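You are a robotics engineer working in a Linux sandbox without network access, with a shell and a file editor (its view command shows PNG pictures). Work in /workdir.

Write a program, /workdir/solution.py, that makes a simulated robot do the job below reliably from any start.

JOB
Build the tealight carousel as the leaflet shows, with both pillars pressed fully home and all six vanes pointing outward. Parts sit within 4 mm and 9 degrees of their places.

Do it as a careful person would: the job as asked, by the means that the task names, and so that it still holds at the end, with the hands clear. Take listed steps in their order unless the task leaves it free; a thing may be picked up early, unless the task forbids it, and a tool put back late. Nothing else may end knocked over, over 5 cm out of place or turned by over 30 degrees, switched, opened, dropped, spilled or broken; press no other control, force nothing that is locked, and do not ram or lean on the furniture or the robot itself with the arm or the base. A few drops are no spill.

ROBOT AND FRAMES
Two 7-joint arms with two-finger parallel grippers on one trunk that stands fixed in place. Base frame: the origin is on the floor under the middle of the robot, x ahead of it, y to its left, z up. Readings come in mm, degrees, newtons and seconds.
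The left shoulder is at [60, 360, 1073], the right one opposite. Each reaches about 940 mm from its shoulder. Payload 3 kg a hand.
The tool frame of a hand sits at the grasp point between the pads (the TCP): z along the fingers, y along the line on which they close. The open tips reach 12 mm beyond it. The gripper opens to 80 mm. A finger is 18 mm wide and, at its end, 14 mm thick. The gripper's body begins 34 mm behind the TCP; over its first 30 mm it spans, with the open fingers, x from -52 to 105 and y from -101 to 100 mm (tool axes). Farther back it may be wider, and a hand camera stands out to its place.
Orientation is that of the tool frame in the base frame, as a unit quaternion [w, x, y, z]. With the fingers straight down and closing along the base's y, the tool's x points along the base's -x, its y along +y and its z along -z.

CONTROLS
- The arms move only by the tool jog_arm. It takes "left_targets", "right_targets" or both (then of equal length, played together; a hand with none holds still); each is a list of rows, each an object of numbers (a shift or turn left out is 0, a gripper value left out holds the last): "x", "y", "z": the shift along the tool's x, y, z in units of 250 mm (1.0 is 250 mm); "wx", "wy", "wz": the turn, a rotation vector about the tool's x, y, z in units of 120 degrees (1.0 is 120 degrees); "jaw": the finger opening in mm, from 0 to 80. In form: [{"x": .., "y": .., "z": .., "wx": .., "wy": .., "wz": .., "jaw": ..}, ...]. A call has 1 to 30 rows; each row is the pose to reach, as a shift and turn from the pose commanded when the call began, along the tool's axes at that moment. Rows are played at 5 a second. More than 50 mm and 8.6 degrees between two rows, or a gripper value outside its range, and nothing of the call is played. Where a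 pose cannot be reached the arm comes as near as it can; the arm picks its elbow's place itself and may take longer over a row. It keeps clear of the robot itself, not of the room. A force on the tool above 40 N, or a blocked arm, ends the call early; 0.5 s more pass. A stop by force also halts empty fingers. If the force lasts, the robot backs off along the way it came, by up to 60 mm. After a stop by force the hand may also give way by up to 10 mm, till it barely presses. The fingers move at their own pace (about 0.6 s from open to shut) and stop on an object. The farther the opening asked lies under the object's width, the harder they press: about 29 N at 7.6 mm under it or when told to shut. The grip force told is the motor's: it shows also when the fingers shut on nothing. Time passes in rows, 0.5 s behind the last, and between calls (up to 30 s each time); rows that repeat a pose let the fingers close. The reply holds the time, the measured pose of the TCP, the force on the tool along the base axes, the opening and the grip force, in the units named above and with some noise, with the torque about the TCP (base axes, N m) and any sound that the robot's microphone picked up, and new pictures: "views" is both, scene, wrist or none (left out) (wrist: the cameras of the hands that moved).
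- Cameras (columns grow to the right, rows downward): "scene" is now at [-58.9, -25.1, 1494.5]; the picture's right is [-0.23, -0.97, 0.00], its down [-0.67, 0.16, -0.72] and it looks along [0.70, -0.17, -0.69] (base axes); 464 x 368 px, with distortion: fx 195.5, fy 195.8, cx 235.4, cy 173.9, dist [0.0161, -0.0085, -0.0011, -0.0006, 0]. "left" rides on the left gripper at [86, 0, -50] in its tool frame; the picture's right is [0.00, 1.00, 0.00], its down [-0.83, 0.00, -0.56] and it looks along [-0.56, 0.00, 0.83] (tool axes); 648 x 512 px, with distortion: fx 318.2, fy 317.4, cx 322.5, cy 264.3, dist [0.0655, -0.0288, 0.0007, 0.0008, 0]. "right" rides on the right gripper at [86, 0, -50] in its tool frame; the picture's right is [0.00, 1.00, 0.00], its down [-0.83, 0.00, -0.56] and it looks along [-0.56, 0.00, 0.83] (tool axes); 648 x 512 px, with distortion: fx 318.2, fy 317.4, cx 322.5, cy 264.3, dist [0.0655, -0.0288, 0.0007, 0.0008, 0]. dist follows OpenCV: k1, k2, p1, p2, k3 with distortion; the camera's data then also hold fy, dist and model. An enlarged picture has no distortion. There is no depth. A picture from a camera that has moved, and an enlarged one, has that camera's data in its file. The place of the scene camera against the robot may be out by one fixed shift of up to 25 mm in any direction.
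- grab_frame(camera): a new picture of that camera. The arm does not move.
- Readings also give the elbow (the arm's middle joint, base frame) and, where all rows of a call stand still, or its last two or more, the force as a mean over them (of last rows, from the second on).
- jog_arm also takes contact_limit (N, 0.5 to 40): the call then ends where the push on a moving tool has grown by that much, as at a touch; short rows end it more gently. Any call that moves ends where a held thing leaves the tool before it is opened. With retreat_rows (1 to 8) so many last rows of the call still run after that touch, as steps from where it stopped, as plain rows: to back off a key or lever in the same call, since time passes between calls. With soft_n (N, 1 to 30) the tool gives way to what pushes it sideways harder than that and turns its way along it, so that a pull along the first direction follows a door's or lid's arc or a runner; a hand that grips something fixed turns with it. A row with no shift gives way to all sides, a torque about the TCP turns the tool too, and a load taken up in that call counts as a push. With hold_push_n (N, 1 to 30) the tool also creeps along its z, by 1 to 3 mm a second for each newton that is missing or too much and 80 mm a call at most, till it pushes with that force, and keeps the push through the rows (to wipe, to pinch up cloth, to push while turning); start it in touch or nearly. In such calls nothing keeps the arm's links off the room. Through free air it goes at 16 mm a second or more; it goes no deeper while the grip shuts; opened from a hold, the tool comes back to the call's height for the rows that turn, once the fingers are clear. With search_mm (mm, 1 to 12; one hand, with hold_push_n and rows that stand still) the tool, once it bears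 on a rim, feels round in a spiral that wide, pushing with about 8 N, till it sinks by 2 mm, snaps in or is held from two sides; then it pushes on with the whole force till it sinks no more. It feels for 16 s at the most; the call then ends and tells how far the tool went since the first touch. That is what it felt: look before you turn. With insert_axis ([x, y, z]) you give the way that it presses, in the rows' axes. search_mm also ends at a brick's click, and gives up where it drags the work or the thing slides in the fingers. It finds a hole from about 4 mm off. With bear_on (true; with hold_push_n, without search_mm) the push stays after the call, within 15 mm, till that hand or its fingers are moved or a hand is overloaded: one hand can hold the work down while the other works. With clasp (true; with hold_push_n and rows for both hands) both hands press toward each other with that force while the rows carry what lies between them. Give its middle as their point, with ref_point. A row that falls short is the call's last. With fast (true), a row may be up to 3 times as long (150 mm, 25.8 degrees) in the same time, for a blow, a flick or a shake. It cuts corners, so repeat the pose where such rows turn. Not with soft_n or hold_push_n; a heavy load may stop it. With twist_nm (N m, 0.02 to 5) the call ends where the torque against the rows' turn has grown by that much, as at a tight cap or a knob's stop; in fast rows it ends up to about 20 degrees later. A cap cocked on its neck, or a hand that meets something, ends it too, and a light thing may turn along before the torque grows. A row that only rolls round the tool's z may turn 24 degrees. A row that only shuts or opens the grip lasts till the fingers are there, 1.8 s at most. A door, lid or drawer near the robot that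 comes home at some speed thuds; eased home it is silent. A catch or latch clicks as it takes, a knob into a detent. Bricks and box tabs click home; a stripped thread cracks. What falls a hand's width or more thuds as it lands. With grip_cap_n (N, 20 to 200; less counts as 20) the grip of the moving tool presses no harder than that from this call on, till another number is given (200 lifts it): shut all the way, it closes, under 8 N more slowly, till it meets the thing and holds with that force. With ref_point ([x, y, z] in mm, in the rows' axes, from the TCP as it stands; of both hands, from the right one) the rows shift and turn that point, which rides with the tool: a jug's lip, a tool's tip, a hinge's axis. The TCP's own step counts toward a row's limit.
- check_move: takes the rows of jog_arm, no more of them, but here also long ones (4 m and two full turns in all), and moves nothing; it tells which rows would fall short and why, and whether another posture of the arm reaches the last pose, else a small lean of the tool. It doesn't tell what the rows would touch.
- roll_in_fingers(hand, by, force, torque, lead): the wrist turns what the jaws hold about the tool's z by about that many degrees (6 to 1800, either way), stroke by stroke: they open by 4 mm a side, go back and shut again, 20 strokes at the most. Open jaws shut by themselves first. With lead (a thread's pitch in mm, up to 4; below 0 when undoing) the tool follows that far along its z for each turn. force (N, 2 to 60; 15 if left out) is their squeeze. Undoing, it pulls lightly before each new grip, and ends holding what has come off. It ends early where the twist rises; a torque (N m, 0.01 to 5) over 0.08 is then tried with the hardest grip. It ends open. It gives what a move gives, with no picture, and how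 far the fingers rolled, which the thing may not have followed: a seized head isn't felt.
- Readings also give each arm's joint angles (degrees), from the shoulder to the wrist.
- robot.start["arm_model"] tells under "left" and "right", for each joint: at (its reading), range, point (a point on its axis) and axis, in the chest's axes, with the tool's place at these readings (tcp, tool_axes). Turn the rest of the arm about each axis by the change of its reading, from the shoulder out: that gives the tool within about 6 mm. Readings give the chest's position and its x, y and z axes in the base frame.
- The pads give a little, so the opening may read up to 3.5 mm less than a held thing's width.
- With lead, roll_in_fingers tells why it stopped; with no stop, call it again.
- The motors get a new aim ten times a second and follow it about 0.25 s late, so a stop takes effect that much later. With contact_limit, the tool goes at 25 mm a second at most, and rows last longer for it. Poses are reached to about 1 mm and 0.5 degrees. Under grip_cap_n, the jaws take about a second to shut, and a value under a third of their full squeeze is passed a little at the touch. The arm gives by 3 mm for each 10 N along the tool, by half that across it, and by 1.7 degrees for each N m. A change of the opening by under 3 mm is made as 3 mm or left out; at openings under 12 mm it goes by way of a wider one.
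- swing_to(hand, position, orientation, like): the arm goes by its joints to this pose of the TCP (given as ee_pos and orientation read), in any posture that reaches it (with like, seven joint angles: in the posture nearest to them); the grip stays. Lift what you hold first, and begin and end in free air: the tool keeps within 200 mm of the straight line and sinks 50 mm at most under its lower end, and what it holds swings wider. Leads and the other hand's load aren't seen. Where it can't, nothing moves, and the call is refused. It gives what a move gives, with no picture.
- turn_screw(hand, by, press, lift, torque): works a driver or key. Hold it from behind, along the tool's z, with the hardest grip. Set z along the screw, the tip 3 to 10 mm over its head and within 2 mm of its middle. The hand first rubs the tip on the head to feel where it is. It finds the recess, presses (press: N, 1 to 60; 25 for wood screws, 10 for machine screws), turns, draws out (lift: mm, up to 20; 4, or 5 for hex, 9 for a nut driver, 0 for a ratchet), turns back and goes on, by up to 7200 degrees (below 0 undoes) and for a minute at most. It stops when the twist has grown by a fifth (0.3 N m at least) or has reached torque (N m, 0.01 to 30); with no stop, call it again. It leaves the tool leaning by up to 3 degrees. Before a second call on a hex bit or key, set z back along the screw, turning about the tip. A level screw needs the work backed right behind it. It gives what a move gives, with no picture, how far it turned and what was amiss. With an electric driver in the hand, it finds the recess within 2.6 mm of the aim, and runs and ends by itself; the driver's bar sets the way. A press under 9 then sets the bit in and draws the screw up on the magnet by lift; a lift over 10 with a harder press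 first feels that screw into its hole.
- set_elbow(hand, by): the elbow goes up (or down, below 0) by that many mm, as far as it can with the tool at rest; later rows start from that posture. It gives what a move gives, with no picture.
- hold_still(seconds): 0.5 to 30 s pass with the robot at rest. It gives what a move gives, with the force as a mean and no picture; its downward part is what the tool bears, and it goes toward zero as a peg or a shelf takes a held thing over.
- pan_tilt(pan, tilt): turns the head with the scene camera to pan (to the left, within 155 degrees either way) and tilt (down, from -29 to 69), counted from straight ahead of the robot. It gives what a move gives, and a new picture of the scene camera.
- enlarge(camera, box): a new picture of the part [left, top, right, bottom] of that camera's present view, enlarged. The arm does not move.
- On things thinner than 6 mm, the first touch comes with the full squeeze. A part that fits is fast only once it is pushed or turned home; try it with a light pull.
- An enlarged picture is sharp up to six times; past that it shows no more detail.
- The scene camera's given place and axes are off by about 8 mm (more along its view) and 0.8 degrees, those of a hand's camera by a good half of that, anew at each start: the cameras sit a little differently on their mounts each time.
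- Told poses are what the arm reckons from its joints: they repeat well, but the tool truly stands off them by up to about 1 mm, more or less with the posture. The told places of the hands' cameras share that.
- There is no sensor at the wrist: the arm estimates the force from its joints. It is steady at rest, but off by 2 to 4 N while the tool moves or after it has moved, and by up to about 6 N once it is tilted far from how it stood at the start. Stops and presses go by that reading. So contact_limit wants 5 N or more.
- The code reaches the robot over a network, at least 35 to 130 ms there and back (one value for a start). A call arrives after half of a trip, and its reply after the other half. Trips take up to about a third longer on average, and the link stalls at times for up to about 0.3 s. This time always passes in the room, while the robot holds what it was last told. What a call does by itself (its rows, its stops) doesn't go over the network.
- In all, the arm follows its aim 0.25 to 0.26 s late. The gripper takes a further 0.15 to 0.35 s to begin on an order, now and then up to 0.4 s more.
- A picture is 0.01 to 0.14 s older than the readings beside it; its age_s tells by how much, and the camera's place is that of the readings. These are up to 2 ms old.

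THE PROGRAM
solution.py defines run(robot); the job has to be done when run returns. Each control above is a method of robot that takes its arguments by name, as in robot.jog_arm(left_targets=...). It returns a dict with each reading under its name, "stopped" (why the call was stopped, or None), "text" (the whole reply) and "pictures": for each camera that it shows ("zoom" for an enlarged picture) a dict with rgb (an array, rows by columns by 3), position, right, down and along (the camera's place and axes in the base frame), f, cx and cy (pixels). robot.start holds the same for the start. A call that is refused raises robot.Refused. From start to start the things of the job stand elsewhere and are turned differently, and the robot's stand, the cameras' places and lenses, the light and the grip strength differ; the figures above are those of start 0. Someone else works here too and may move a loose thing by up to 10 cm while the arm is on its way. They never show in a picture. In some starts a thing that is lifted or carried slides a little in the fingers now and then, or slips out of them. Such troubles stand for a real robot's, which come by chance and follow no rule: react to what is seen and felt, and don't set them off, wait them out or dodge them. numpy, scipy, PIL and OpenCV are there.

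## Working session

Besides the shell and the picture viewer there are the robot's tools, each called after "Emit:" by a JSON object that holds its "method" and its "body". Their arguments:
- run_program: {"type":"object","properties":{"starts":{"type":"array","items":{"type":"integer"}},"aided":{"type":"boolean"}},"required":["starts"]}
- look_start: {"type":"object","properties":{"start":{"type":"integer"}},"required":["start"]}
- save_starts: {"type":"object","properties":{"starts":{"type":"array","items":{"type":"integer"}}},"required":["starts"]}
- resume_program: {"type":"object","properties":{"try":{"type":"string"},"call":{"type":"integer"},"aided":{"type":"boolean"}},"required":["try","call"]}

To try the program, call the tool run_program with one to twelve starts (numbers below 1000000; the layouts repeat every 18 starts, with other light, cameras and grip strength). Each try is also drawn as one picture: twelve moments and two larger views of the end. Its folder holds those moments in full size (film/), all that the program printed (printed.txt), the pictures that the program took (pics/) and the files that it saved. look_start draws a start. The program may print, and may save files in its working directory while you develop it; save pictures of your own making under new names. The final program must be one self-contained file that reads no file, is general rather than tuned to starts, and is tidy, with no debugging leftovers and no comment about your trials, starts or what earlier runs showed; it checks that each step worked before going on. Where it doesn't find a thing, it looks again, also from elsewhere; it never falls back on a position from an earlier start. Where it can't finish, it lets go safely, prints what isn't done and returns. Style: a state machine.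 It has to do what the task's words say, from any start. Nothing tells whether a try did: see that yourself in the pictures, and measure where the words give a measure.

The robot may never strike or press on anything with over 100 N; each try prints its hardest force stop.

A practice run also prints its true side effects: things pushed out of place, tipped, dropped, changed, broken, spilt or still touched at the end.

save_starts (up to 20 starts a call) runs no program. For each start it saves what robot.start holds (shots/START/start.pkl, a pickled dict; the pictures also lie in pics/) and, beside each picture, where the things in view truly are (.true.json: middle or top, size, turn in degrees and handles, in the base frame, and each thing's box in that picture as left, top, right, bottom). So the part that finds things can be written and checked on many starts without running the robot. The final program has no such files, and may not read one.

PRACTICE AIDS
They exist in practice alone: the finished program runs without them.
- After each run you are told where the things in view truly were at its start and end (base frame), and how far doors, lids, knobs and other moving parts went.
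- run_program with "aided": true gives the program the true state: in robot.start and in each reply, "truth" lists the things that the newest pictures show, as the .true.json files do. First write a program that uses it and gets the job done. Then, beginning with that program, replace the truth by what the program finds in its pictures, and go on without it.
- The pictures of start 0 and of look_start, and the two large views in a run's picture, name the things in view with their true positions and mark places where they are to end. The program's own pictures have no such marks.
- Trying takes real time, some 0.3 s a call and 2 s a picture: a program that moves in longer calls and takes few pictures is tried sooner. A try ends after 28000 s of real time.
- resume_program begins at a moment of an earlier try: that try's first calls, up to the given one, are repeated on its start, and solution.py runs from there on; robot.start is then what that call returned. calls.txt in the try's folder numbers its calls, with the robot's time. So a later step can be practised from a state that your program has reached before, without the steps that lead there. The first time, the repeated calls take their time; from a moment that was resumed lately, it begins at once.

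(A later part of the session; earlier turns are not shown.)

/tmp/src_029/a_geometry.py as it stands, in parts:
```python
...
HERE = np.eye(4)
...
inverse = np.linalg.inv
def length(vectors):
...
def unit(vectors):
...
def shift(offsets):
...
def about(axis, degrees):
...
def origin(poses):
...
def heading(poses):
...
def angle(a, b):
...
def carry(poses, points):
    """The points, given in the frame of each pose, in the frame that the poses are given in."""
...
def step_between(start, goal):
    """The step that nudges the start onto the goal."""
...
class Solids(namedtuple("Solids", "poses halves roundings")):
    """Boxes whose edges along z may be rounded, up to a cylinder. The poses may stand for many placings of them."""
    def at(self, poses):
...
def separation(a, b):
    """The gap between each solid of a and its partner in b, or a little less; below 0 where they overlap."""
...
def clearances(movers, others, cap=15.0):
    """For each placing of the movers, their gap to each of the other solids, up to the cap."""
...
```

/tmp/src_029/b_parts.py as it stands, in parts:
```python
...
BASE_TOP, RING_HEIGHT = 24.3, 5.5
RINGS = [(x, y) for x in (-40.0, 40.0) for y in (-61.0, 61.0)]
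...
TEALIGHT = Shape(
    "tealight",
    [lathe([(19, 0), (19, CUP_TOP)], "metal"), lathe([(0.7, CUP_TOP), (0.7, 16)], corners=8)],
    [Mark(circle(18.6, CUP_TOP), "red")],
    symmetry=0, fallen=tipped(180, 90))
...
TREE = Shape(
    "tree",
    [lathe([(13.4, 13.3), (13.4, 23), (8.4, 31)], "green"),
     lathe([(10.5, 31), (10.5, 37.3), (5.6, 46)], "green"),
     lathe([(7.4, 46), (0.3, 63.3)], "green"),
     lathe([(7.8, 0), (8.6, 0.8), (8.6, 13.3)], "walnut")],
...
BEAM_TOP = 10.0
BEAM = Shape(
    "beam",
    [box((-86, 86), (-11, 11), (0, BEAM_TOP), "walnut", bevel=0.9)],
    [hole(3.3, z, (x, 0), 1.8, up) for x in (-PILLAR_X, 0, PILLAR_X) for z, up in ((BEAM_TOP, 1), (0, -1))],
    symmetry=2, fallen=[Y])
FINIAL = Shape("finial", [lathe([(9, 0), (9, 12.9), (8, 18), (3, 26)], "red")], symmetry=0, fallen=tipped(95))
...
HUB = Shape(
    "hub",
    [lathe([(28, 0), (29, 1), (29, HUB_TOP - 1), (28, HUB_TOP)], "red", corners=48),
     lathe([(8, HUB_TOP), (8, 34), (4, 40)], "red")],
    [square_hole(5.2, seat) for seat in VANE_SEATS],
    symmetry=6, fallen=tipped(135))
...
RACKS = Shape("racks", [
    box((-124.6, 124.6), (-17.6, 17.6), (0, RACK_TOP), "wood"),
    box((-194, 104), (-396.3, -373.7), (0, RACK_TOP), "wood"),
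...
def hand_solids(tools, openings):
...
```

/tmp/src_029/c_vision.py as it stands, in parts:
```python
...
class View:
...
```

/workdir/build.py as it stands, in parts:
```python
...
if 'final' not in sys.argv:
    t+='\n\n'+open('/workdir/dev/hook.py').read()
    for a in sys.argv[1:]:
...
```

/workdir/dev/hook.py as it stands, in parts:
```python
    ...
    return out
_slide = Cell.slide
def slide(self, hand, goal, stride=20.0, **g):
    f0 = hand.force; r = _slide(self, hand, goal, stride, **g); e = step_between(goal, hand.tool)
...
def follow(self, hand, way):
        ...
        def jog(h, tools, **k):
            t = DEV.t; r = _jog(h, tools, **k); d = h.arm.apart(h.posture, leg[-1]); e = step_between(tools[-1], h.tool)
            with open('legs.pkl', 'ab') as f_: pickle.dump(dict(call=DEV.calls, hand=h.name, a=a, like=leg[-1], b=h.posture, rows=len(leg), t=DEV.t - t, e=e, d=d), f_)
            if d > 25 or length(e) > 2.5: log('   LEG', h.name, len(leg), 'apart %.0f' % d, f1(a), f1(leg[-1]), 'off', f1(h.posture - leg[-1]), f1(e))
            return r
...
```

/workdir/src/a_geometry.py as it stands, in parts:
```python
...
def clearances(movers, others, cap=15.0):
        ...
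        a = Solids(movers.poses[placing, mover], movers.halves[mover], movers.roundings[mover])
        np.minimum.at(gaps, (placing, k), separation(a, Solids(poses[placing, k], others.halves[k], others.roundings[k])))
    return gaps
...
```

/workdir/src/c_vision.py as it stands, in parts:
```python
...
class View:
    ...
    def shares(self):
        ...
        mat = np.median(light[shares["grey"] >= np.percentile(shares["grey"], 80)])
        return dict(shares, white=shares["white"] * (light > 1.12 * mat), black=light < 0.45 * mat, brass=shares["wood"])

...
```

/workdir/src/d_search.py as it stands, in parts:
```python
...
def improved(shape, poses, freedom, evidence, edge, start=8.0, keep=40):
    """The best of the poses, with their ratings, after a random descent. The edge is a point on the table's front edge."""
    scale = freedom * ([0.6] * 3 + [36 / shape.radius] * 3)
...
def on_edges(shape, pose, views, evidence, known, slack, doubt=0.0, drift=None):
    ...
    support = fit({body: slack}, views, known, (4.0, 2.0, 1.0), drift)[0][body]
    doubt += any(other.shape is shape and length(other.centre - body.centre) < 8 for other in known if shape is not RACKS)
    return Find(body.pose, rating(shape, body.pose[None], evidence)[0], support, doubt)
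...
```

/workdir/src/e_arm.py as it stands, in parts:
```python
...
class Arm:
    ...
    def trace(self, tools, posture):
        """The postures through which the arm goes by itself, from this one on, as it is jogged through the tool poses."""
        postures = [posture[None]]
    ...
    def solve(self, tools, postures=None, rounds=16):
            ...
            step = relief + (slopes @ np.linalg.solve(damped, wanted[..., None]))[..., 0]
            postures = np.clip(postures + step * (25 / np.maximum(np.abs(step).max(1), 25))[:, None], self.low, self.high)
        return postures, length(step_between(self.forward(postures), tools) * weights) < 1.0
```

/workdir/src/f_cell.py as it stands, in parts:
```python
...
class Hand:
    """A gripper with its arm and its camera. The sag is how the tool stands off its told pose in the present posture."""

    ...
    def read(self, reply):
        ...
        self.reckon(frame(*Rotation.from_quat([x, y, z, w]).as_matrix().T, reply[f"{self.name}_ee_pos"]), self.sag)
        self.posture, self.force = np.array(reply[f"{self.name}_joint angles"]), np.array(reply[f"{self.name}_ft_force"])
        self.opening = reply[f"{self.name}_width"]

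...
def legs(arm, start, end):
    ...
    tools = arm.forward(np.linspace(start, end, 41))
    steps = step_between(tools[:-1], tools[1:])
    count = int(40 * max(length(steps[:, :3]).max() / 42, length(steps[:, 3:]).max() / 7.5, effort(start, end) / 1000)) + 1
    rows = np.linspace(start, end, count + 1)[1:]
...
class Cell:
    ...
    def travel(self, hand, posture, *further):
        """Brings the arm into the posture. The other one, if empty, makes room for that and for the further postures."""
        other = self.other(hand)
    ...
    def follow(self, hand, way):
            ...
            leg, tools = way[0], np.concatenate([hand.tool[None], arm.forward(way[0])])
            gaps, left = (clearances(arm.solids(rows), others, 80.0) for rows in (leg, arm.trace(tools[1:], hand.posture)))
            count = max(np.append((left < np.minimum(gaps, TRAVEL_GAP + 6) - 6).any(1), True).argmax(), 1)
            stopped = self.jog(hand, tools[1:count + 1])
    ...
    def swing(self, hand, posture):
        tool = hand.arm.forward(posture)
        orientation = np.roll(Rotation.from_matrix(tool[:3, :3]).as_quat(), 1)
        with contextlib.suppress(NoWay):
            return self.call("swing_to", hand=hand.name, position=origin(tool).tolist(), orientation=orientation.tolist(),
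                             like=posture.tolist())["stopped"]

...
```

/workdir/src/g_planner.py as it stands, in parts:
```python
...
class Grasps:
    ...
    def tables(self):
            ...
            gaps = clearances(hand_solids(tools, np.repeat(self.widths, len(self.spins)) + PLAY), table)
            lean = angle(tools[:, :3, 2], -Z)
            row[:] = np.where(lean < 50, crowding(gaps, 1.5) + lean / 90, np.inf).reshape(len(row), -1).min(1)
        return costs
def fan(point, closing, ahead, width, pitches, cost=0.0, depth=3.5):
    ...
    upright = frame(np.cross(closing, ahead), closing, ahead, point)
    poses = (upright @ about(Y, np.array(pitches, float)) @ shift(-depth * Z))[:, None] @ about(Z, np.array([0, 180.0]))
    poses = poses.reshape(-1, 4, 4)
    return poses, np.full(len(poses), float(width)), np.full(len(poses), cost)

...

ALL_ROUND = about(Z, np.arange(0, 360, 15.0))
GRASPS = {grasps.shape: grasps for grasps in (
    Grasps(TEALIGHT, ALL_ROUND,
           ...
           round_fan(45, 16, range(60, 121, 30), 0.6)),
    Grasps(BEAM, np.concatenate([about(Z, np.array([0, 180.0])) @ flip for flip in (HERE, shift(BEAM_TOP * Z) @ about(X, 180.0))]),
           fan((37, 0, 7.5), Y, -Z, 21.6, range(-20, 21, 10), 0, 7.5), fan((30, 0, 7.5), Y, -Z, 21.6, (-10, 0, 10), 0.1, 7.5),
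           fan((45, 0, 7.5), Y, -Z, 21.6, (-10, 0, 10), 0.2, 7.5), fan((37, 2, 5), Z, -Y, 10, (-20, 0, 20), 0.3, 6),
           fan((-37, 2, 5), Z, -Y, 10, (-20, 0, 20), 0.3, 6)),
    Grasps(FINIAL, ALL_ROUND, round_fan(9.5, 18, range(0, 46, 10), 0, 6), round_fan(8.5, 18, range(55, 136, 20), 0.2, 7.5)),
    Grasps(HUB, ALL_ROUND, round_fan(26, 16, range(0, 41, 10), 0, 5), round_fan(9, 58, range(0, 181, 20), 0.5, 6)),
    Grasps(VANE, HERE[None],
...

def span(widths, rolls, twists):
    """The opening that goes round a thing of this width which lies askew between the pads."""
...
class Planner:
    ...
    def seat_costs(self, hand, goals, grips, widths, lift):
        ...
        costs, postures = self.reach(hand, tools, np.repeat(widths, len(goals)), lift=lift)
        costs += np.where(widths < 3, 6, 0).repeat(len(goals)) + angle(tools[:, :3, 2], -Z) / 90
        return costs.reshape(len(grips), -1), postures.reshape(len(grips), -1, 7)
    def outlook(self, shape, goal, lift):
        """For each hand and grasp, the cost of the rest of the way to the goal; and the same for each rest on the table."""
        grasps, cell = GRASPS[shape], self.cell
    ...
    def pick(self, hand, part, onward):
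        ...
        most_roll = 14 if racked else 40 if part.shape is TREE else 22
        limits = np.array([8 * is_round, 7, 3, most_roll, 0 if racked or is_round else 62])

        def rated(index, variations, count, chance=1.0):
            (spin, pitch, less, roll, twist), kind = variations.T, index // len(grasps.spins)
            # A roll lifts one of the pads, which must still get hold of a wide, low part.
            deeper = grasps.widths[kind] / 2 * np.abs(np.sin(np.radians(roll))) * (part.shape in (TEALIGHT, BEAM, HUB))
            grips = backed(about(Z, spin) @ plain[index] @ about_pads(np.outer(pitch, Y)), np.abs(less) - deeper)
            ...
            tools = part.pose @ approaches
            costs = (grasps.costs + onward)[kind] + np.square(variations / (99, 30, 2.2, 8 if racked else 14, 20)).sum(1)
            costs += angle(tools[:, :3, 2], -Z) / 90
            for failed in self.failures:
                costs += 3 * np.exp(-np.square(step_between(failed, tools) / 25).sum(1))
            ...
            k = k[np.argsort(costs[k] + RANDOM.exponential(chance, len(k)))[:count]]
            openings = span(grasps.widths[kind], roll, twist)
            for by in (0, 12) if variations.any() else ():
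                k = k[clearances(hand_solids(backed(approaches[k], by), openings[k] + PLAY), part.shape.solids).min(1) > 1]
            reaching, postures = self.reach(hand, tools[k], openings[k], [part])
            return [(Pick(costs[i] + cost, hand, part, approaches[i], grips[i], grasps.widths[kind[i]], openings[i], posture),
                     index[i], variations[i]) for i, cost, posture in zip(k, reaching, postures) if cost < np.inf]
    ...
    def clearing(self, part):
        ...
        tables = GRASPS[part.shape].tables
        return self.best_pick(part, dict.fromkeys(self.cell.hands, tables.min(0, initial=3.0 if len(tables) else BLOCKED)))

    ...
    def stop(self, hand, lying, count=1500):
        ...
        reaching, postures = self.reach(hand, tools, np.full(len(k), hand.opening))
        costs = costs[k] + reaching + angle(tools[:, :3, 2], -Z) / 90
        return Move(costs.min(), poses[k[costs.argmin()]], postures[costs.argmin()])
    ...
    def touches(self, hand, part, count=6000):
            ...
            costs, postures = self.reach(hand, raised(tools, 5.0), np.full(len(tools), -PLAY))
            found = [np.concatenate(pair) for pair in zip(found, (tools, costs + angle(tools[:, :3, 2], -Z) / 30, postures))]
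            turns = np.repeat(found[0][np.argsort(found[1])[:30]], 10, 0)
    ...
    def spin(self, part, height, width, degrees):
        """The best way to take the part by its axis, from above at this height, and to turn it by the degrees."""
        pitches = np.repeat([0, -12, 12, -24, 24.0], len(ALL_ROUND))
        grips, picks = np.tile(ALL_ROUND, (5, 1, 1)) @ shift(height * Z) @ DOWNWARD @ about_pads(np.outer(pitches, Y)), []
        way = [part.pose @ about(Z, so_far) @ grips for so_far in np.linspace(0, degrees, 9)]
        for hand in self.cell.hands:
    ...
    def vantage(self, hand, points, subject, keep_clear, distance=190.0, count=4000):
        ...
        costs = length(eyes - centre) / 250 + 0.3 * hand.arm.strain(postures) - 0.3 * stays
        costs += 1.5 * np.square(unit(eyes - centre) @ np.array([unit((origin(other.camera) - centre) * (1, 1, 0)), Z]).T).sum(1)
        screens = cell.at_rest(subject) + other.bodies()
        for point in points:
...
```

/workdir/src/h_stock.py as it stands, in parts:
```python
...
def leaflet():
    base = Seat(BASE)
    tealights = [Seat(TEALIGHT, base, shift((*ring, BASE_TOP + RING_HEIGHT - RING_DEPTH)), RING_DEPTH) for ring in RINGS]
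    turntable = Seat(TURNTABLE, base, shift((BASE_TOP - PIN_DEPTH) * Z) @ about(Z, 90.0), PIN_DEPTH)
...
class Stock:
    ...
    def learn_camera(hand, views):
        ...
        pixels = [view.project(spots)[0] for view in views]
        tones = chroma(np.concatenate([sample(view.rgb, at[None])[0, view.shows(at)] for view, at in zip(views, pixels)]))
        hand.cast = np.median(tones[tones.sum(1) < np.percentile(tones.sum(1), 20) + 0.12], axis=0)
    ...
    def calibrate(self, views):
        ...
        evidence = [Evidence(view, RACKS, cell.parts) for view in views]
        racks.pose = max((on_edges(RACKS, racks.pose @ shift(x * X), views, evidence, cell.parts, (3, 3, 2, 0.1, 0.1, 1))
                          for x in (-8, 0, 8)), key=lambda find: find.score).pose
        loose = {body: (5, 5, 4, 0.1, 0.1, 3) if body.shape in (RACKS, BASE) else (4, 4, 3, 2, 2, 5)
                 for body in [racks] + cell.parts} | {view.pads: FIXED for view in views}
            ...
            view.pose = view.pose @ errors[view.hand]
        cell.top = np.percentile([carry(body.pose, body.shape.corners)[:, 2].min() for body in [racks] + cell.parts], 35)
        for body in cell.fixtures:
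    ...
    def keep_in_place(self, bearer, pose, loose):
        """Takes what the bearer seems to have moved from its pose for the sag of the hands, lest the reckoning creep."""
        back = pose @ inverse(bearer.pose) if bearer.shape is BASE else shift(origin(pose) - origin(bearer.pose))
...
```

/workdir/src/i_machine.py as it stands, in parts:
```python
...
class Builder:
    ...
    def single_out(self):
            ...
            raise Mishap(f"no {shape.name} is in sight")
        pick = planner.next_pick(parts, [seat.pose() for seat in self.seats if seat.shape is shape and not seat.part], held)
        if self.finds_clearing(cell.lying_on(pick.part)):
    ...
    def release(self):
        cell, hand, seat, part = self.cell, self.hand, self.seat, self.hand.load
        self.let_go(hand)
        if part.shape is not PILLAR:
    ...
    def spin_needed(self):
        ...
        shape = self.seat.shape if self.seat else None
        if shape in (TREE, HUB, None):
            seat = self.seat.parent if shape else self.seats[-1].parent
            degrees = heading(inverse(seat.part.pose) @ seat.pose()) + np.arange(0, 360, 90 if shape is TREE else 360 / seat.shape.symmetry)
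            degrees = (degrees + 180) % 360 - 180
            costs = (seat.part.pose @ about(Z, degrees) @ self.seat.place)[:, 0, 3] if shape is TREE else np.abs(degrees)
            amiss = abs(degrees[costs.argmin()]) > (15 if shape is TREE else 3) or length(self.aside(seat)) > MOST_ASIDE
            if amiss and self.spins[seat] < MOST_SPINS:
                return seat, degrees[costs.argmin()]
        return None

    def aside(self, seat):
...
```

```bash
cd /workdir && cat > /tmp/e4.py <<'E'
exec(open('/workdir/dev/ed.py').read())
sub('a','''        np.minimum.at(gaps, (placing, k), separation(a, Solids(poses[placing, k], others.halves[k], others.roundings[k])))''',
'''        b = Solids(poses[placing, k], others.halves[k], others.roundings[k])
        np.minimum.at(gaps, (placing, k), separation(a, b))''')
sub('c','''        return dict(shares, white=shares["white"] * (light > 1.12 * mat), black=light < 0.45 * mat, brass=shares["wood"])''',
'''        white, black = shares["white"] * (light > 1.12 * mat), light < 0.45 * mat
        return dict(shares, white=white, black=black, brass=shares["wood"])''')
sub('d','''"""The best of the poses, with their ratings, after a random descent. The edge is a point on the table's front edge."""''',
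'''"""The best of the poses, with their ratings, after a random descent. edge is a point on the table's front."""''')
sub('d','''    doubt += any(other.shape is shape and length(other.centre - body.centre) < 8 for other in known if shape is not RACKS)''',
'''    twins = [other for other in known if other.shape is shape and shape is not RACKS]
    doubt += any(length(twin.centre - body.centre) < 8 for twin in twins)''')
sub('e','''"""The postures through which the arm goes by itself, from this one on, as it is jogged through the tool poses."""''',
'''"""The postures that the arm takes by itself, from this one on, as it is jogged through the tool poses."""''')
sub('e','''            postures = np.clip(postures + step * (25 / np.maximum(np.abs(step).max(1), 25))[:, None], self.low, self.high)''',
'''            step *= 25 / np.maximum(np.abs(step).max(1, keepdims=True), 25)
            postures = np.clip(postures + step, self.low, self.high)''')
sub('f','''"""A gripper with its arm and its camera. The sag is how the tool stands off its told pose in the present posture."""''',
'''"""A gripper with its arm and its camera. The sag is how the tool stands off its told pose in this posture."""''')
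sub('f','''        self.posture, self.force = np.array(reply[f"{self.name}_joint angles"]), np.array(reply[f"{self.name}_ft_force"])
        self.opening = reply[f"{self.name}_width"]''','''        self.posture, self.opening = np.array(reply[f"{self.name}_joint angles"]), reply[f"{self.name}_width"]''')
sub('f','''    steps = step_between(tools[:-1], tools[1:])
    count = int(40 * max(length(steps[:, :3]).max() / 42, length(steps[:, 3:]).max() / 7.5, effort(start, end) / 1000)) + 1''',
'''    paces = 40 * step_between(tools[:-1], tools[1:])
    count = int(max(length(paces[:, :3]).max() / 42, length(paces[:, 3:]).max() / 7.5, effort(start, end) / 25)) + 1''')
sub('f','''"""Brings the arm into the posture. The other one, if empty, makes room for that and for the further postures."""''',
'''"""Brings the arm into the posture. The other one, if empty, makes room for that and the further postures."""''')
sub('f','''            gaps, left = (clearances(arm.solids(rows), others, 80.0) for rows in (leg, arm.trace(tools[1:], hand.posture)))
            count = max(np.append((left < np.minimum(gaps, TRAVEL_GAP + 6) - 6).any(1), True).argmax(), 1)''',
'''            gaps = clearances(arm.solids(leg), others, 80.0)
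            strayed = clearances(arm.solids(arm.trace(tools[1:], hand.posture)), others, TRAVEL_GAP)
            count = max(np.append((strayed < np.minimum(gaps - 6, TRAVEL_GAP)).any(1), True).argmax(), 1)''')
sub('f','''        orientation = np.roll(Rotation.from_matrix(tool[:3, :3]).as_quat(), 1)
        with contextlib.suppress(NoWay):
            return self.call("swing_to", hand=hand.name, position=origin(tool).tolist(), orientation=orientation.tolist(),
                             like=posture.tolist())["stopped"]''',
'''        orientation = np.roll(Rotation.from_matrix(tool[:3, :3]).as_quat(), 1).tolist()
        with contextlib.suppress(NoWay):
            return self.call("swing_to", hand=hand.name, position=origin(tool).tolist(), orientation=orientation,
                             like=posture.tolist())["stopped"]''')
sub('g','''ALL_ROUND = about(Z, np.arange(0, 360, 15.0))
''','''ALL_ROUND, EITHER_END = about(Z, np.arange(0, 360, 15.0)), about(Z, np.array([0, 180.0]))
''')
sub('g','''    poses = (upright @ about(Y, np.array(pitches, float)) @ shift(-depth * Z))[:, None] @ about(Z, np.array([0, 180.0]))
    poses = poses.reshape(-1, 4, 4)
''','''    poses = ((upright @ about(Y, np.array(pitches, float)) @ shift(-depth * Z))[:, None] @ EITHER_END).reshape(-1, 4, 4)
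''')
sub('g','''    Grasps(BEAM, np.concatenate([about(Z, np.array([0, 180.0])) @ flip for flip in (HERE, shift(BEAM_TOP * Z) @ about(X, 180.0))]),
           fan((37, 0, 7.5), Y, -Z, 21.6, range(-20, 21, 10), 0, 7.5), fan((30, 0, 7.5), Y, -Z, 21.6, (-10, 0, 10), 0.1, 7.5),
           fan((45, 0, 7.5), Y, -Z, 21.6, (-10, 0, 10), 0.2, 7.5), fan((37, 2, 5), Z, -Y, 10, (-20, 0, 20), 0.3, 6),
           fan((-37, 2, 5), Z, -Y, 10, (-20, 0, 20), 0.3, 6)),
    Grasps(FINIAL, ALL_ROUND, round_fan(9.5, 18, range(0, 46, 10), 0, 6), round_fan(8.5, 18, range(55, 136, 20), 0.2, 7.5)),
    Grasps(HUB, ALL_ROUND, round_fan(26''','''    Grasps(BEAM, np.concatenate([EITHER_END, EITHER_END @ shift(BEAM_TOP * Z) @ about(X, 180.0)]),
           fan((37, 0, 7.5), Y, -Z, 21.6, range(-20, 21, 10), 0, 7.5),
           *(fan((x, 0, 7.5), Y, -Z, 21.6, (-10, 0, 10), cost, 7.5) for x, cost in ((30, 0.1), (45, 0.2))),
           *(fan((x, 2, 5), Z, -Y, 10, (-20, 0, 20), 0.3, 6) for x in (37, -37))),
    Grasps(FINIAL, ALL_ROUND,
           round_fan(9.5, 18, range(0, 46, 10), 0, 6), round_fan(8.5, 18, range(55, 136, 20), 0.2, 7.5)),
    Grasps(HUB, ALL_ROUND,
           round_fan(26''')
sub('g','''"""For each hand and grasp, the cost of the rest of the way to the goal; and the same for each rest on the table."""''',
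'''"""The cost of the way on to the goal: for each hand and grasp, and for each rest on the table."""''')
sub('g','''        limits = np.array([8 * is_round, 7, 3, most_roll, 0 if racked or is_round else 62])
''','''        limits = np.array([8 * is_round, 7, 3, most_roll, 0 if racked or is_round else 62])
        scales = 99, 30, 2.2, 8 if racked else 14, 20
''')
sub('g','''            costs = (grasps.costs + onward)[kind] + np.square(variations / (99, 30, 2.2, 8 if racked else 14, 20)).sum(1)
            costs += angle(tools[:, :3, 2], -Z) / 90
''','''            costs = (grasps.costs + onward)[kind] + np.square(variations / scales).sum(1) + slant(tools) / 90
''')
sub('g','''            openings = span(grasps.widths[kind], roll, twist)
''','''            openings = span(widths, roll, twist)
''')
sub('g','''            (spin, pitch, less, roll, twist), kind = variations.T, index // len(grasps.spins)
''','''            spin, pitch, less, roll, twist = variations.T
            kind = index // len(grasps.spins)
            widths = grasps.widths[kind]
''')
sub('g','deeper = grasps.widths[kind] / 2','deeper = widths / 2')
sub('g','''                k = k[clearances(hand_solids(backed(approaches[k], by), openings[k] + PLAY), part.shape.solids).min(1) > 1]
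''','''                hands = hand_solids(backed(approaches[k], by), openings[k] + PLAY)
                k = k[clearances(hands, part.shape.solids).min(1) > 1]
''')
sub('g','approaches[i], grips[i], grasps.widths[kind[i]], openings[i], posture),','approaches[i], grips[i], widths[i], openings[i], posture),')
sub('g','''        return self.best_pick(part, dict.fromkeys(self.cell.hands, tables.min(0, initial=3.0 if len(tables) else BLOCKED)))''',
'''        onward = tables.min(0, initial=3.0 if len(tables) else BLOCKED)
        return self.best_pick(part, dict.fromkeys(self.cell.hands, onward))''')
sub('g','zip(found, (tools, costs + angle(tools[:, :3, 2], -Z) / 30, postures))]','zip(found, (tools, costs + slant(tools) / 30, postures))]')
sub('g','lean = angle(tools[:, :3, 2], -Z)\n            row[:] = np.where(lean < 50, crowding(gaps, 1.5) + lean / 90, np.inf).reshape(len(row), -1).min(1)',
 'holding = np.where(slant(tools) < 50, crowding(gaps, 1.5) + slant(tools) / 90, np.inf)\n            row[:] = holding.reshape(len(row), -1).min(1)')
sub('g','.repeat(len(goals)) + angle(tools[:, :3, 2], -Z) / 90','.repeat(len(goals)) + slant(tools) / 90')
sub('g','costs = costs[k] + reaching + angle(tools[:, :3, 2], -Z) / 90','costs = costs[k] + reaching + slant(tools) / 90')
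sub('g','''def span(widths''','''def slant(tools):
    return angle(tools[..., :3, 2], -Z)


def span(widths''')
sub('g','''        pitches = np.repeat([0, -12, 12, -24, 24.0], len(ALL_ROUND))
        grips, picks = np.tile(ALL_ROUND, (5, 1, 1)) @ shift(height * Z) @ DOWNWARD @ about_pads(np.outer(pitches, Y)), []
''','''        pitches, picks = np.repeat([0, -12, 12, -24, 24.0], len(ALL_ROUND)), []
        grips = np.tile(ALL_ROUND, (5, 1, 1)) @ shift(height * Z) @ DOWNWARD @ about_pads(np.outer(pitches, Y))
''')
sub('g','''        costs += 1.5 * np.square(unit(eyes - centre) @ np.array([unit((origin(other.camera) - centre) * (1, 1, 0)), Z]).T).sum(1)
''','''        for shunned in (unit((origin(other.camera) - centre) * (1, 1, 0)), Z):
            costs += 1.5 * np.square(unit(eyes - centre) @ shunned)
''')
sub('h','''    tealights = [Seat(TEALIGHT, base, shift((*ring, BASE_TOP + RING_HEIGHT - RING_DEPTH)), RING_DEPTH) for ring in RINGS]''',
'''    tealights = [Seat(TEALIGHT, base, shift((*xy, BASE_TOP + RING_HEIGHT - RING_DEPTH)), RING_DEPTH) for xy in RINGS]''')
sub('h','''        tones = chroma(np.concatenate([sample(view.rgb, at[None])[0, view.shows(at)] for view, at in zip(views, pixels)]))''',
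'''        colours = [sample(view.rgb, at[None])[0, view.shows(at)] for view, at in zip(views, pixels)]
        tones = chroma(np.concatenate(colours))''')
sub('h','''        racks.pose = max((on_edges(RACKS, racks.pose @ shift(x * X), views, evidence, cell.parts, (3, 3, 2, 0.1, 0.1, 1))
                          for x in (-8, 0, 8)), key=lambda find: find.score).pose
''','''        finds = [on_edges(RACKS, racks.pose @ shift(x * X), views, evidence, cell.parts, (3, 3, 2, 0.1, 0.1, 1))
                 for x in (-8, 0, 8)]
        racks.pose = max(finds, key=lambda find: find.score).pose
''')
sub('h','''        cell.top = np.percentile([carry(body.pose, body.shape.corners)[:, 2].min() for body in [racks] + cell.parts], 35)''',
'''        undersides = [carry(body.pose, body.shape.corners)[:, 2].min() for body in [racks] + cell.parts]
        cell.top = np.percentile(undersides, 35)''')
sub('h','''"""Takes what the bearer seems to have moved from its pose for the sag of the hands, lest the reckoning creep."""''',
'''"""Puts what the bearer seems to have moved down to the sag of the hands, so the reckoning doesn't creep."""''')
sub('i','''        pick = planner.next_pick(parts, [seat.pose() for seat in self.seats if seat.shape is shape and not seat.part], held)''',
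'''        goals = [seat.pose() for seat in self.seats if seat.shape is shape and not seat.part]
        pick = planner.next_pick(parts, goals, held)''')
sub('i','''        if shape in (TREE, HUB, None):
            seat = self.seat.parent if shape else self.seats[-1].parent
            degrees = heading(inverse(seat.part.pose) @ seat.pose()) + np.arange(0, 360, 90 if shape is TREE else 360 / seat.shape.symmetry)
            degrees = (degrees + 180) % 360 - 180
            costs = (seat.part.pose @ about(Z, degrees) @ self.seat.place)[:, 0, 3] if shape is TREE else np.abs(degrees)
            amiss = abs(degrees[costs.argmin()]) > (15 if shape is TREE else 3) or length(self.aside(seat)) > MOST_ASIDE
            if amiss and self.spins[seat] < MOST_SPINS:
                return seat, degrees[costs.argmin()]
        return None
''','''        if shape not in (TREE, HUB, None):
            return None
        seat = self.seat.parent if shape else self.seats[-1].parent
        stations = np.arange(0, 360, 90 if shape is TREE else 360 / seat.shape.symmetry)
        degrees = (heading(inverse(seat.part.pose) @ seat.pose()) + stations + 180) % 360 - 180
        costs = (seat.part.pose @ about(Z, degrees) @ self.seat.place)[:, 0, 3] if shape is TREE else np.abs(degrees)
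        amiss = abs(degrees[costs.argmin()]) > (15 if shape is TREE else 3) or length(self.aside(seat)) > MOST_ASIDE
        return (seat, degrees[costs.argmin()]) if amiss and self.spins[seat] < MOST_SPINS else None
''')
sub('i','''        cell, hand, seat, part = self.cell, self.hand, self.seat, self.hand.load
        self.let_go(hand)''','''        hand, seat, part = self.hand, self.seat, self.hand.load
        self.let_go(hand)''')
sub('/workdir/dev/hook.py','''_slide = Cell.slide
''','''_read = Hand.read
def read(self, reply): _read(self, reply); self.force = np.array(reply[self.name + '_ft_force'])
Hand.read = read
_slide = Cell.slide
''')
sub('/workdir/dev/hook.py',"""            t = DEV.t; r = _jog(h, tools, **k); d = h.arm.apart(h.posture, leg[-1]); e = step_between(tools[-1], h.tool)
""","""            t = DEV.t; r = _jog(h, tools, **k); d = h.arm.apart(h.posture, leg[-1]); e = step_between(tools[-1], h.tool)
            if length(step_between(tools[-1], h.arm.forward(leg[-1]))) > 0.01: log('   CUT', h.name, len(tools), 'of', len(leg)); return r
""")
E
python3 /tmp/e4.py; awk 'length>120{print FILENAME":"FNR":"$0}' src/*.py; W=500 dev/par.sh dev/dry.py "1" "6"
```

```text
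1 62s legs191 |te:R0.6 [single_out 28s] (vs 109.9) 
  |DRAG tealight r8.5 (889,-105,769|38°) pull [-29. -27.   0.] |te:R2.0 !insert:pad-base0.4 |tr:L3.9(787,104,781|0°)pt0 w21 r0 t0 put_6.0 |tr:R1.5 spin 
  |va:R4.4(924,-438,764|32°)pt27 w6 r2 t-2 |va:R2.0 spin <The carousel is built.>
6 38s legs224 |tr:R2.5(746,69,781|19°)pt0 w21 r9 t0 spin 
  |tr:L15.1(903,100,782|40°)pt0 w21 r36 t0 put_6.5 
  |va:R10.2(802,-590,756|4°)pt84 w12 r-6 t-13 hand9.7 hand5.4 !insert:pad-hub-0.1 
  |va:R9.3(616,-350,756|1°)pt82 w12 r-6 t2 hand9.4 hand5.2 !insert:pad-hub-0.1 |va:R3.4(878,-426,779|13°)pt3 w6 r8 t0 
  |va:R9.4(680,-485,756|5°)pt82 w12 r-7 t0 hand9.5 hand5.2 |va:R0.9 spin <The carousel is built.>
```

```bash
cd /workdir && wc -l src/*.py dev/hook.py && ls runs | tail -5 && cat build.py && cat dev/hook.py
```

```text
   220 src/a_geometry.py
   241 src/b_parts.py
   219 src/c_vision.py
   194 src/d_search.py
   112 src/e_arm.py
   318 src/f_cell.py
   483 src/g_planner.py
   327 src/h_stock.py
   414 src/i_machine.py
   148 dev/hook.py
  2676 total
029_start26
029_start28
029_start30
029_start31
029_start35
"""build.py [final] [cp=path] [stop=expr] [extra.py]"""
import glob,sys,base64
t='\n\n'.join(open(f).read() for f in sorted(glob.glob('/workdir/src/*.py')))
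if 'final' not in sys.argv:
    t+='\n\n'+open('/workdir/dev/hook.py').read()
    for a in sys.argv[1:]:
        if a.startswith('cp='): t+='\nDEV.resume=%r\n'%base64.b64encode(open(a[3:],'rb').read())
        elif a.startswith('stop='): t+='\nDEV.stop=lambda b: %s\n'%a[5:]
        elif a.startswith('most='): t+='\nDEV.most=%s\n'%a[5:]
        else: t+='\n'+open(a).read()
open('/workdir/solution.py','w').write(t); compile(t,'solution.py','exec')
print(t.count('\n'),'lines')
# ---- dev hook: log, overlays, checkpoints ----
import pickle, time, os, base64
np.set_printoptions(precision=1, suppress=True, linewidth=220)
class DEV: most = 0; calls = 0; n = 0; t = 0; b = None; stop = None; resume = None; pics = True; t0 = time.time(); cpu = 0
def f1(v): return '[' + ' '.join('%.1f' % x for x in np.ravel(v)) + ']'
_print = print
def log(*a):
    with open('log.txt', 'a') as f: _print('%3d %4.0fs' % (DEV.calls, DEV.t), *a, file=f)
def print(*a):
    _print(DEV.calls, *a)
    with open('log.txt', 'a') as f: _print(*a, file=f)
class Proxy:
    def __init__(s, r): s._r = r; s.start = r.start; s.Refused = r.Refused
    def __getattr__(s, name):
        def f(**k):
            try: rep = getattr(s._r, name)(**k)
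            except s.Refused as e:
                log('   REFUSED', name, str(e)[:120], {a: np.round(b, 2).tolist() for a, b in k.items() if a in ('position', 'orientation', 'like')}, [(h.name, f1(h.posture)) for h in DEV.b.cell.hands]); raise
            DEV.calls += 1; dt = rep.get('t', DEV.t) - DEV.t; DEV.t = rep.get('t', DEV.t)
            if name == 'swing_to':
                c = DEV.b.cell; h = getattr(c, k['hand']); got = np.array(rep[k['hand'] + '_joint angles'])
                if np.abs(got - k['like']).max() > 4: log('   POSTURE', h.name, 'off', f1(got - k['like']))
                with open('swings.pkl', 'ab') as f_: pickle.dump(dict(call=DEV.calls, hand=h.name, a=h.posture, like=np.array(k['like']), b=got, dt=time.process_time() - DEV.cpu, t=dt, stopped=rep['stopped'], sound=rep['text'][-400:],
                    hands=[(x.posture, x.opening, x.load and x.load.shape.name, x.load and x.grip) for x in c.hands], parts=[(p.shape.name, p.pose) for p in c.at_rest()]), f_)
            DEV.cpu = time.process_time()
            for l in rep['text'].split('\n'):
                if 'leant' in l or 'fell short' in l or 'falls short' in l or 'short of' in l: log('   TEXT', name, l[:160])
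            snd = [l for l in rep['text'].split('\n') if 'sound' in l.lower() or 'heard' in l.lower() or 'microphone' in l.lower()]
            if snd: log('   SOUND', name, snd[0][:100])
            if rep.get('stopped'): log('   STOP', name, rep['stopped'][:110].replace('the force on the tool changed by as much as was asked', 'contact').split(';')[0])
            DEV.last = rep
            return rep
        return f
_fit = fit
def fit(loose, views, scene, reaches=(3.0, 1.2, 0.6), drift=None, mounts=False):
    before = {b: b.pose for b in loose}; piv = {b: b.pivot for b in loose}
    out = _fit(loose, views, scene, reaches, drift, mounts)
    if drift and DEV.b and not isinstance(reaches, tuple):
        DEV.n += 1; s = DEV.b.seat; txt = []
        for b in loose:
            txt.append('%s %.2f %s' % (b.shape.name[:4], out[0][b], f1(step_between(HERE, inverse(piv[b]) @ b.pose @ inverse(before[b]) @ piv[b]))))
            if s and b.shape is s.shape and length(origin(b.pose) - origin(s.pose())) < 120: txt[-1] += ' misfit ' + f1(s.misfit(b.pose))
        log('   m%03d' % DEV.n, ' | '.join(txt), 'drift', f1(step_between(views[-1].pose, views[-1].fitted)[:3]) if len(views) > 1 else '')
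        ims = []
        for v in views:
            keep, v.pose = v.pose, v.fitted; im = np.clip(v.rgb[..., ::-1] * 1.2, 0, 255).astype('u1').copy()
            for b in loose:
                pts = outline(b, v, scene, 300)[0]
                if len(pts):
                    for x, y in v.project(carry(b.pose, pts))[0]: cv2.circle(im, (int(x * 16), int(y * 16)), 9, (255, 255, 0), -1, cv2.LINE_AA, 4)
            v.pose = keep; im = im[::-1, ::-1].copy(); cv2.putText(im, 'm%d %s' % (DEV.n, v.hand), (4, 18), 0, 0.6, (0, 255, 255), 1); ims.append(cv2.resize(im, (648, 512)))
        cv2.imwrite('m%03d.jpg' % DEV.n, np.hstack(ims), [1, 88])
        if DEV.pics:
            pickle.dump(dict(loose=[(b.shape.name, before[b], b.grip, loose[b], b.pose) for b in loose], scene=[(b.shape.name, b.pose) for b in scene if b not in loose], reaches=reaches, drift=drift,
                views=[dict(jpg=cv2.imencode('.webp', v.rgb.astype('u1'), [cv2.IMWRITE_WEBP_QUALITY, 97])[1], f=v.focal, cx=v.middle[0], cy=v.middle[1], pose=v.pose, hand=v.hand, cast=v.cast) for v in views],
                hands=[(h.name, h.tool, h.opening) for h in DEV.b.cell.hands]), open('m%03d.pkl' % DEV.n, 'wb'))
    return out
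_read = Hand.read
def read(self, reply): _read(self, reply); self.force = np.array(reply[self.name + '_ft_force'])
Hand.read = read
_slide = Cell.slide
def slide(self, hand, goal, stride=20.0, **g):
    f0 = hand.force; r = _slide(self, hand, goal, stride, **g); e = step_between(goal, hand.tool)
    if r or length(e) > 1.0 or length(hand.force - f0) > 5 or stride <= 2: log('   slide', hand.name, 'off', f1(e), 'F', f1(f0), f1(hand.force))
    return r
Cell.slide = slide
_follow = Cell.follow
def follow(self, hand, way):
    for leg in way:
        a = hand.posture; _jog = self.jog
        def jog(h, tools, **k):
            t = DEV.t; r = _jog(h, tools, **k); d = h.arm.apart(h.posture, leg[-1]); e = step_between(tools[-1], h.tool)
            if length(step_between(tools[-1], h.arm.forward(leg[-1]))) > 0.01: log('   CUT', h.name, len(tools), 'of', len(leg)); return r
            with open('legs.pkl', 'ab') as f_: pickle.dump(dict(call=DEV.calls, hand=h.name, a=a, like=leg[-1], b=h.posture, rows=len(leg), t=DEV.t - t, e=e, d=d), f_)
            if d > 25 or length(e) > 2.5: log('   LEG', h.name, len(leg), 'apart %.0f' % d, f1(a), f1(leg[-1]), 'off', f1(h.posture - leg[-1]), f1(e))
            return r
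        self.jog = jog
        try: _follow(self, hand, [leg])
        finally: del self.jog
Cell.follow = follow
def snapshot(b):
    c = b.cell
    return dict(start=DEV.start, hands=[(h.mount_error, h.cast) for h in c.hands], anchor=c.fixtures[0].pose, parts=[(p.shape.name, p.pose) for p in c.parts],
                seats=[(c.parts.index(s.part) if s.part else None, s.pressed) for s in b.seats], calls=DEV.calls, n=DEV.n)
def pack(v): return dict(jpg=cv2.imencode('.webp', v.rgb.astype('u1'), [cv2.IMWRITE_WEBP_QUALITY, 97])[1], f=v.focal, cx=v.middle[0], cy=v.middle[1], pose=v.pose, hand=v.hand, cast=v.cast,
                        blockers=[(b.shape.name, b.pose, [(l.corners) for l in b.shape.lumps]) for b in v.blockers])
_confirm = Stock.confirm
def confirm(self, views):
    pickle.dump(dict(cp=snapshot(DEV.b), views=[pack(v) for v in views], held=[i for i, p in enumerate(self.cell.parts) if p.grip is not None]), open('sv%03d.pkl' % DEV.calls, 'wb'))
    before = {p: p.pose for p in self.cell.parts}; _confirm(self, views)
    if before: log('   confirm: gone', [(p.shape.name, f1(origin(q))) for p, q in before.items() if p not in self.cell.parts], 'moved', [(p.shape.name, f1(step_between(before[p], p.pose))) for p in self.cell.parts if length(origin(p.pose) - origin(before[p])) > 2])
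Stock.confirm = confirm
_register = Stock.register
def register(self, hand, *parts):
    _register(self, hand, *parts); s = DEV.b.seat; at = parts[0].centre if parts else origin(s.pose()) if s else origin(hand.tool)
    log('   sag', hand.name, 'tool', f1(step_between(hand.told, hand.tool)), 'there', f1(carry(hand.sag, at)[0] - at))
Stock.register = register
_mend = Stock.mend_sag
def mend_sag(self, hands, *a):
    t = origin(hands[0].tool); _mend(self, hands, *a); d = origin(hands[0].tool) - t
    if length(d) > 0.1: log('   mend', hands[0].name, f1(d))
Stock.mend_sag = mend_sag
_search = search
def search(shape, *a, **k):
    f = _search(shape, *a, **k)
    if f.score < 1.1 or DEV.b.stock.surveys > 1: log('   search', shape.name, 'colour %.2f edges %.2f doubt %.2f' % f[1:], f1(origin(f.pose)), 'tilt %.0f' % angle(f.pose[:3, 2], Z))
    return f
def wrap(name):
    f = getattr(Builder, name)
    def g(self):
        c = self.cell; DEV.b = self; extra = ''
        if name == 'choose' and not any(h.load for h in c.hands):
            pickle.dump(snapshot(self), open('cp%03d.pkl' % DEV.calls, 'wb'))
            if DEV.stop and DEV.stop(self): log('dev stop'); return None
        if name == 'recover' and self.mishaps > DEV.most: log('dev stop: mishaps'); return None
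        p = self.plan
        if name == 'approach':
            tool = p.part.pose @ p.approach
            extra = '%s %s cost %.1f at %s tilt %.0f w %.1f skew %s part tilt %.0f' % (p.hand.name, p.part.shape.name, p.cost, f1(origin(tool)), angle(tool[:3, 2], -Z), p.width, f1(rotvec(inverse(p.grip) @ p.approach)), angle(p.part.pose[:3, 2], Z))
        if name == 'drag': extra = '%s %s cost %.1f at %s pull %s' % (p.touch.hand.name, p.touch.part.shape.name, p.cost, f1(origin(p.touch.part.pose @ p.touch.approach)), f1(p.pull))
        if name in ('insert', 'put_down', 'hand_over'): extra = '%s cost %.1f opening %.1f' % (self.hand.name, p.cost, self.hand.opening)
        if name not in ('choose', 'single_out', 'route', 'grasp', 'release'): log(name.upper(), extra)
        try: r = f(self)
        except Mishap: raise
        except Exception:
            import traceback; log('EXC', traceback.format_exc()); raise
        if name == 'survey': log('   parts', len(c.parts), 'seated', sum(s.part is not None for s in self.seats), 'top %.1f' % c.top, f1(origin(c.fixtures[0].pose)))
        if name == 'finish':
            for q in c.parts: log('  ', q.shape.name, f1(q.centre), 'tilt %.1f yaw %.1f' % (angle(q.pose[:3, 2], Z), heading(q.pose))) if not q.seat or q.shape in (BASE, TURNTABLE, HUB) else 0
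        return r
    g.__name__ = name; setattr(Builder, name, g)
for _n in 'survey choose single_out drag square_up approach grasp route put_down hand_over insert release press spin recover finish'.split(): wrap(_n)
def run(robot):
    robot = Proxy(robot); cp = DEV.resume and pickle.loads(base64.b64decode(DEV.resume))
    if cp: robot.start = cp['start']
    DEV.start = {k: v for k, v in robot.start.items() if k not in ('pictures', 'text')}
    DEV.start['pictures'] = {k: dict(p, rgb=np.zeros(p['rgb'].shape[:2] + (0,), 'u1')) for k, p in robot.start['pictures'].items()}
    b = Builder(robot)
    if cp:
        c = b.cell; DEV.calls, DEV.n = cp['calls'], cp['n']; SH = {S.name: S for S in KIT}
        for h, (m, k) in zip(c.hands, cp['hands']): h.mount_error, h.cast = m, k
        c.fixtures = [Body(S, cp['anchor']) for S in (RACKS, BENCH, SURROUNDINGS)]; c.top = cp['anchor'][2, 3]; c.parts = [Body(SH[n], p) for n, p in cp['parts']]
        for s, (i, pr) in zip(b.seats, cp['seats']): s.fill(None if i is None else c.parts[i]); s.pressed = pr
        c.settle(); b.stock.surveys = 1; real = b.survey
        def first(): b.survey = real; return b.choose
        b.survey = first
    if 'prepare' in globals(): prepare(b)
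    b.run(); print('end; real %.0f s, cpu %.0f s, mishaps %d' % (time.time() - DEV.t0, time.process_time(), b.mishaps))
```

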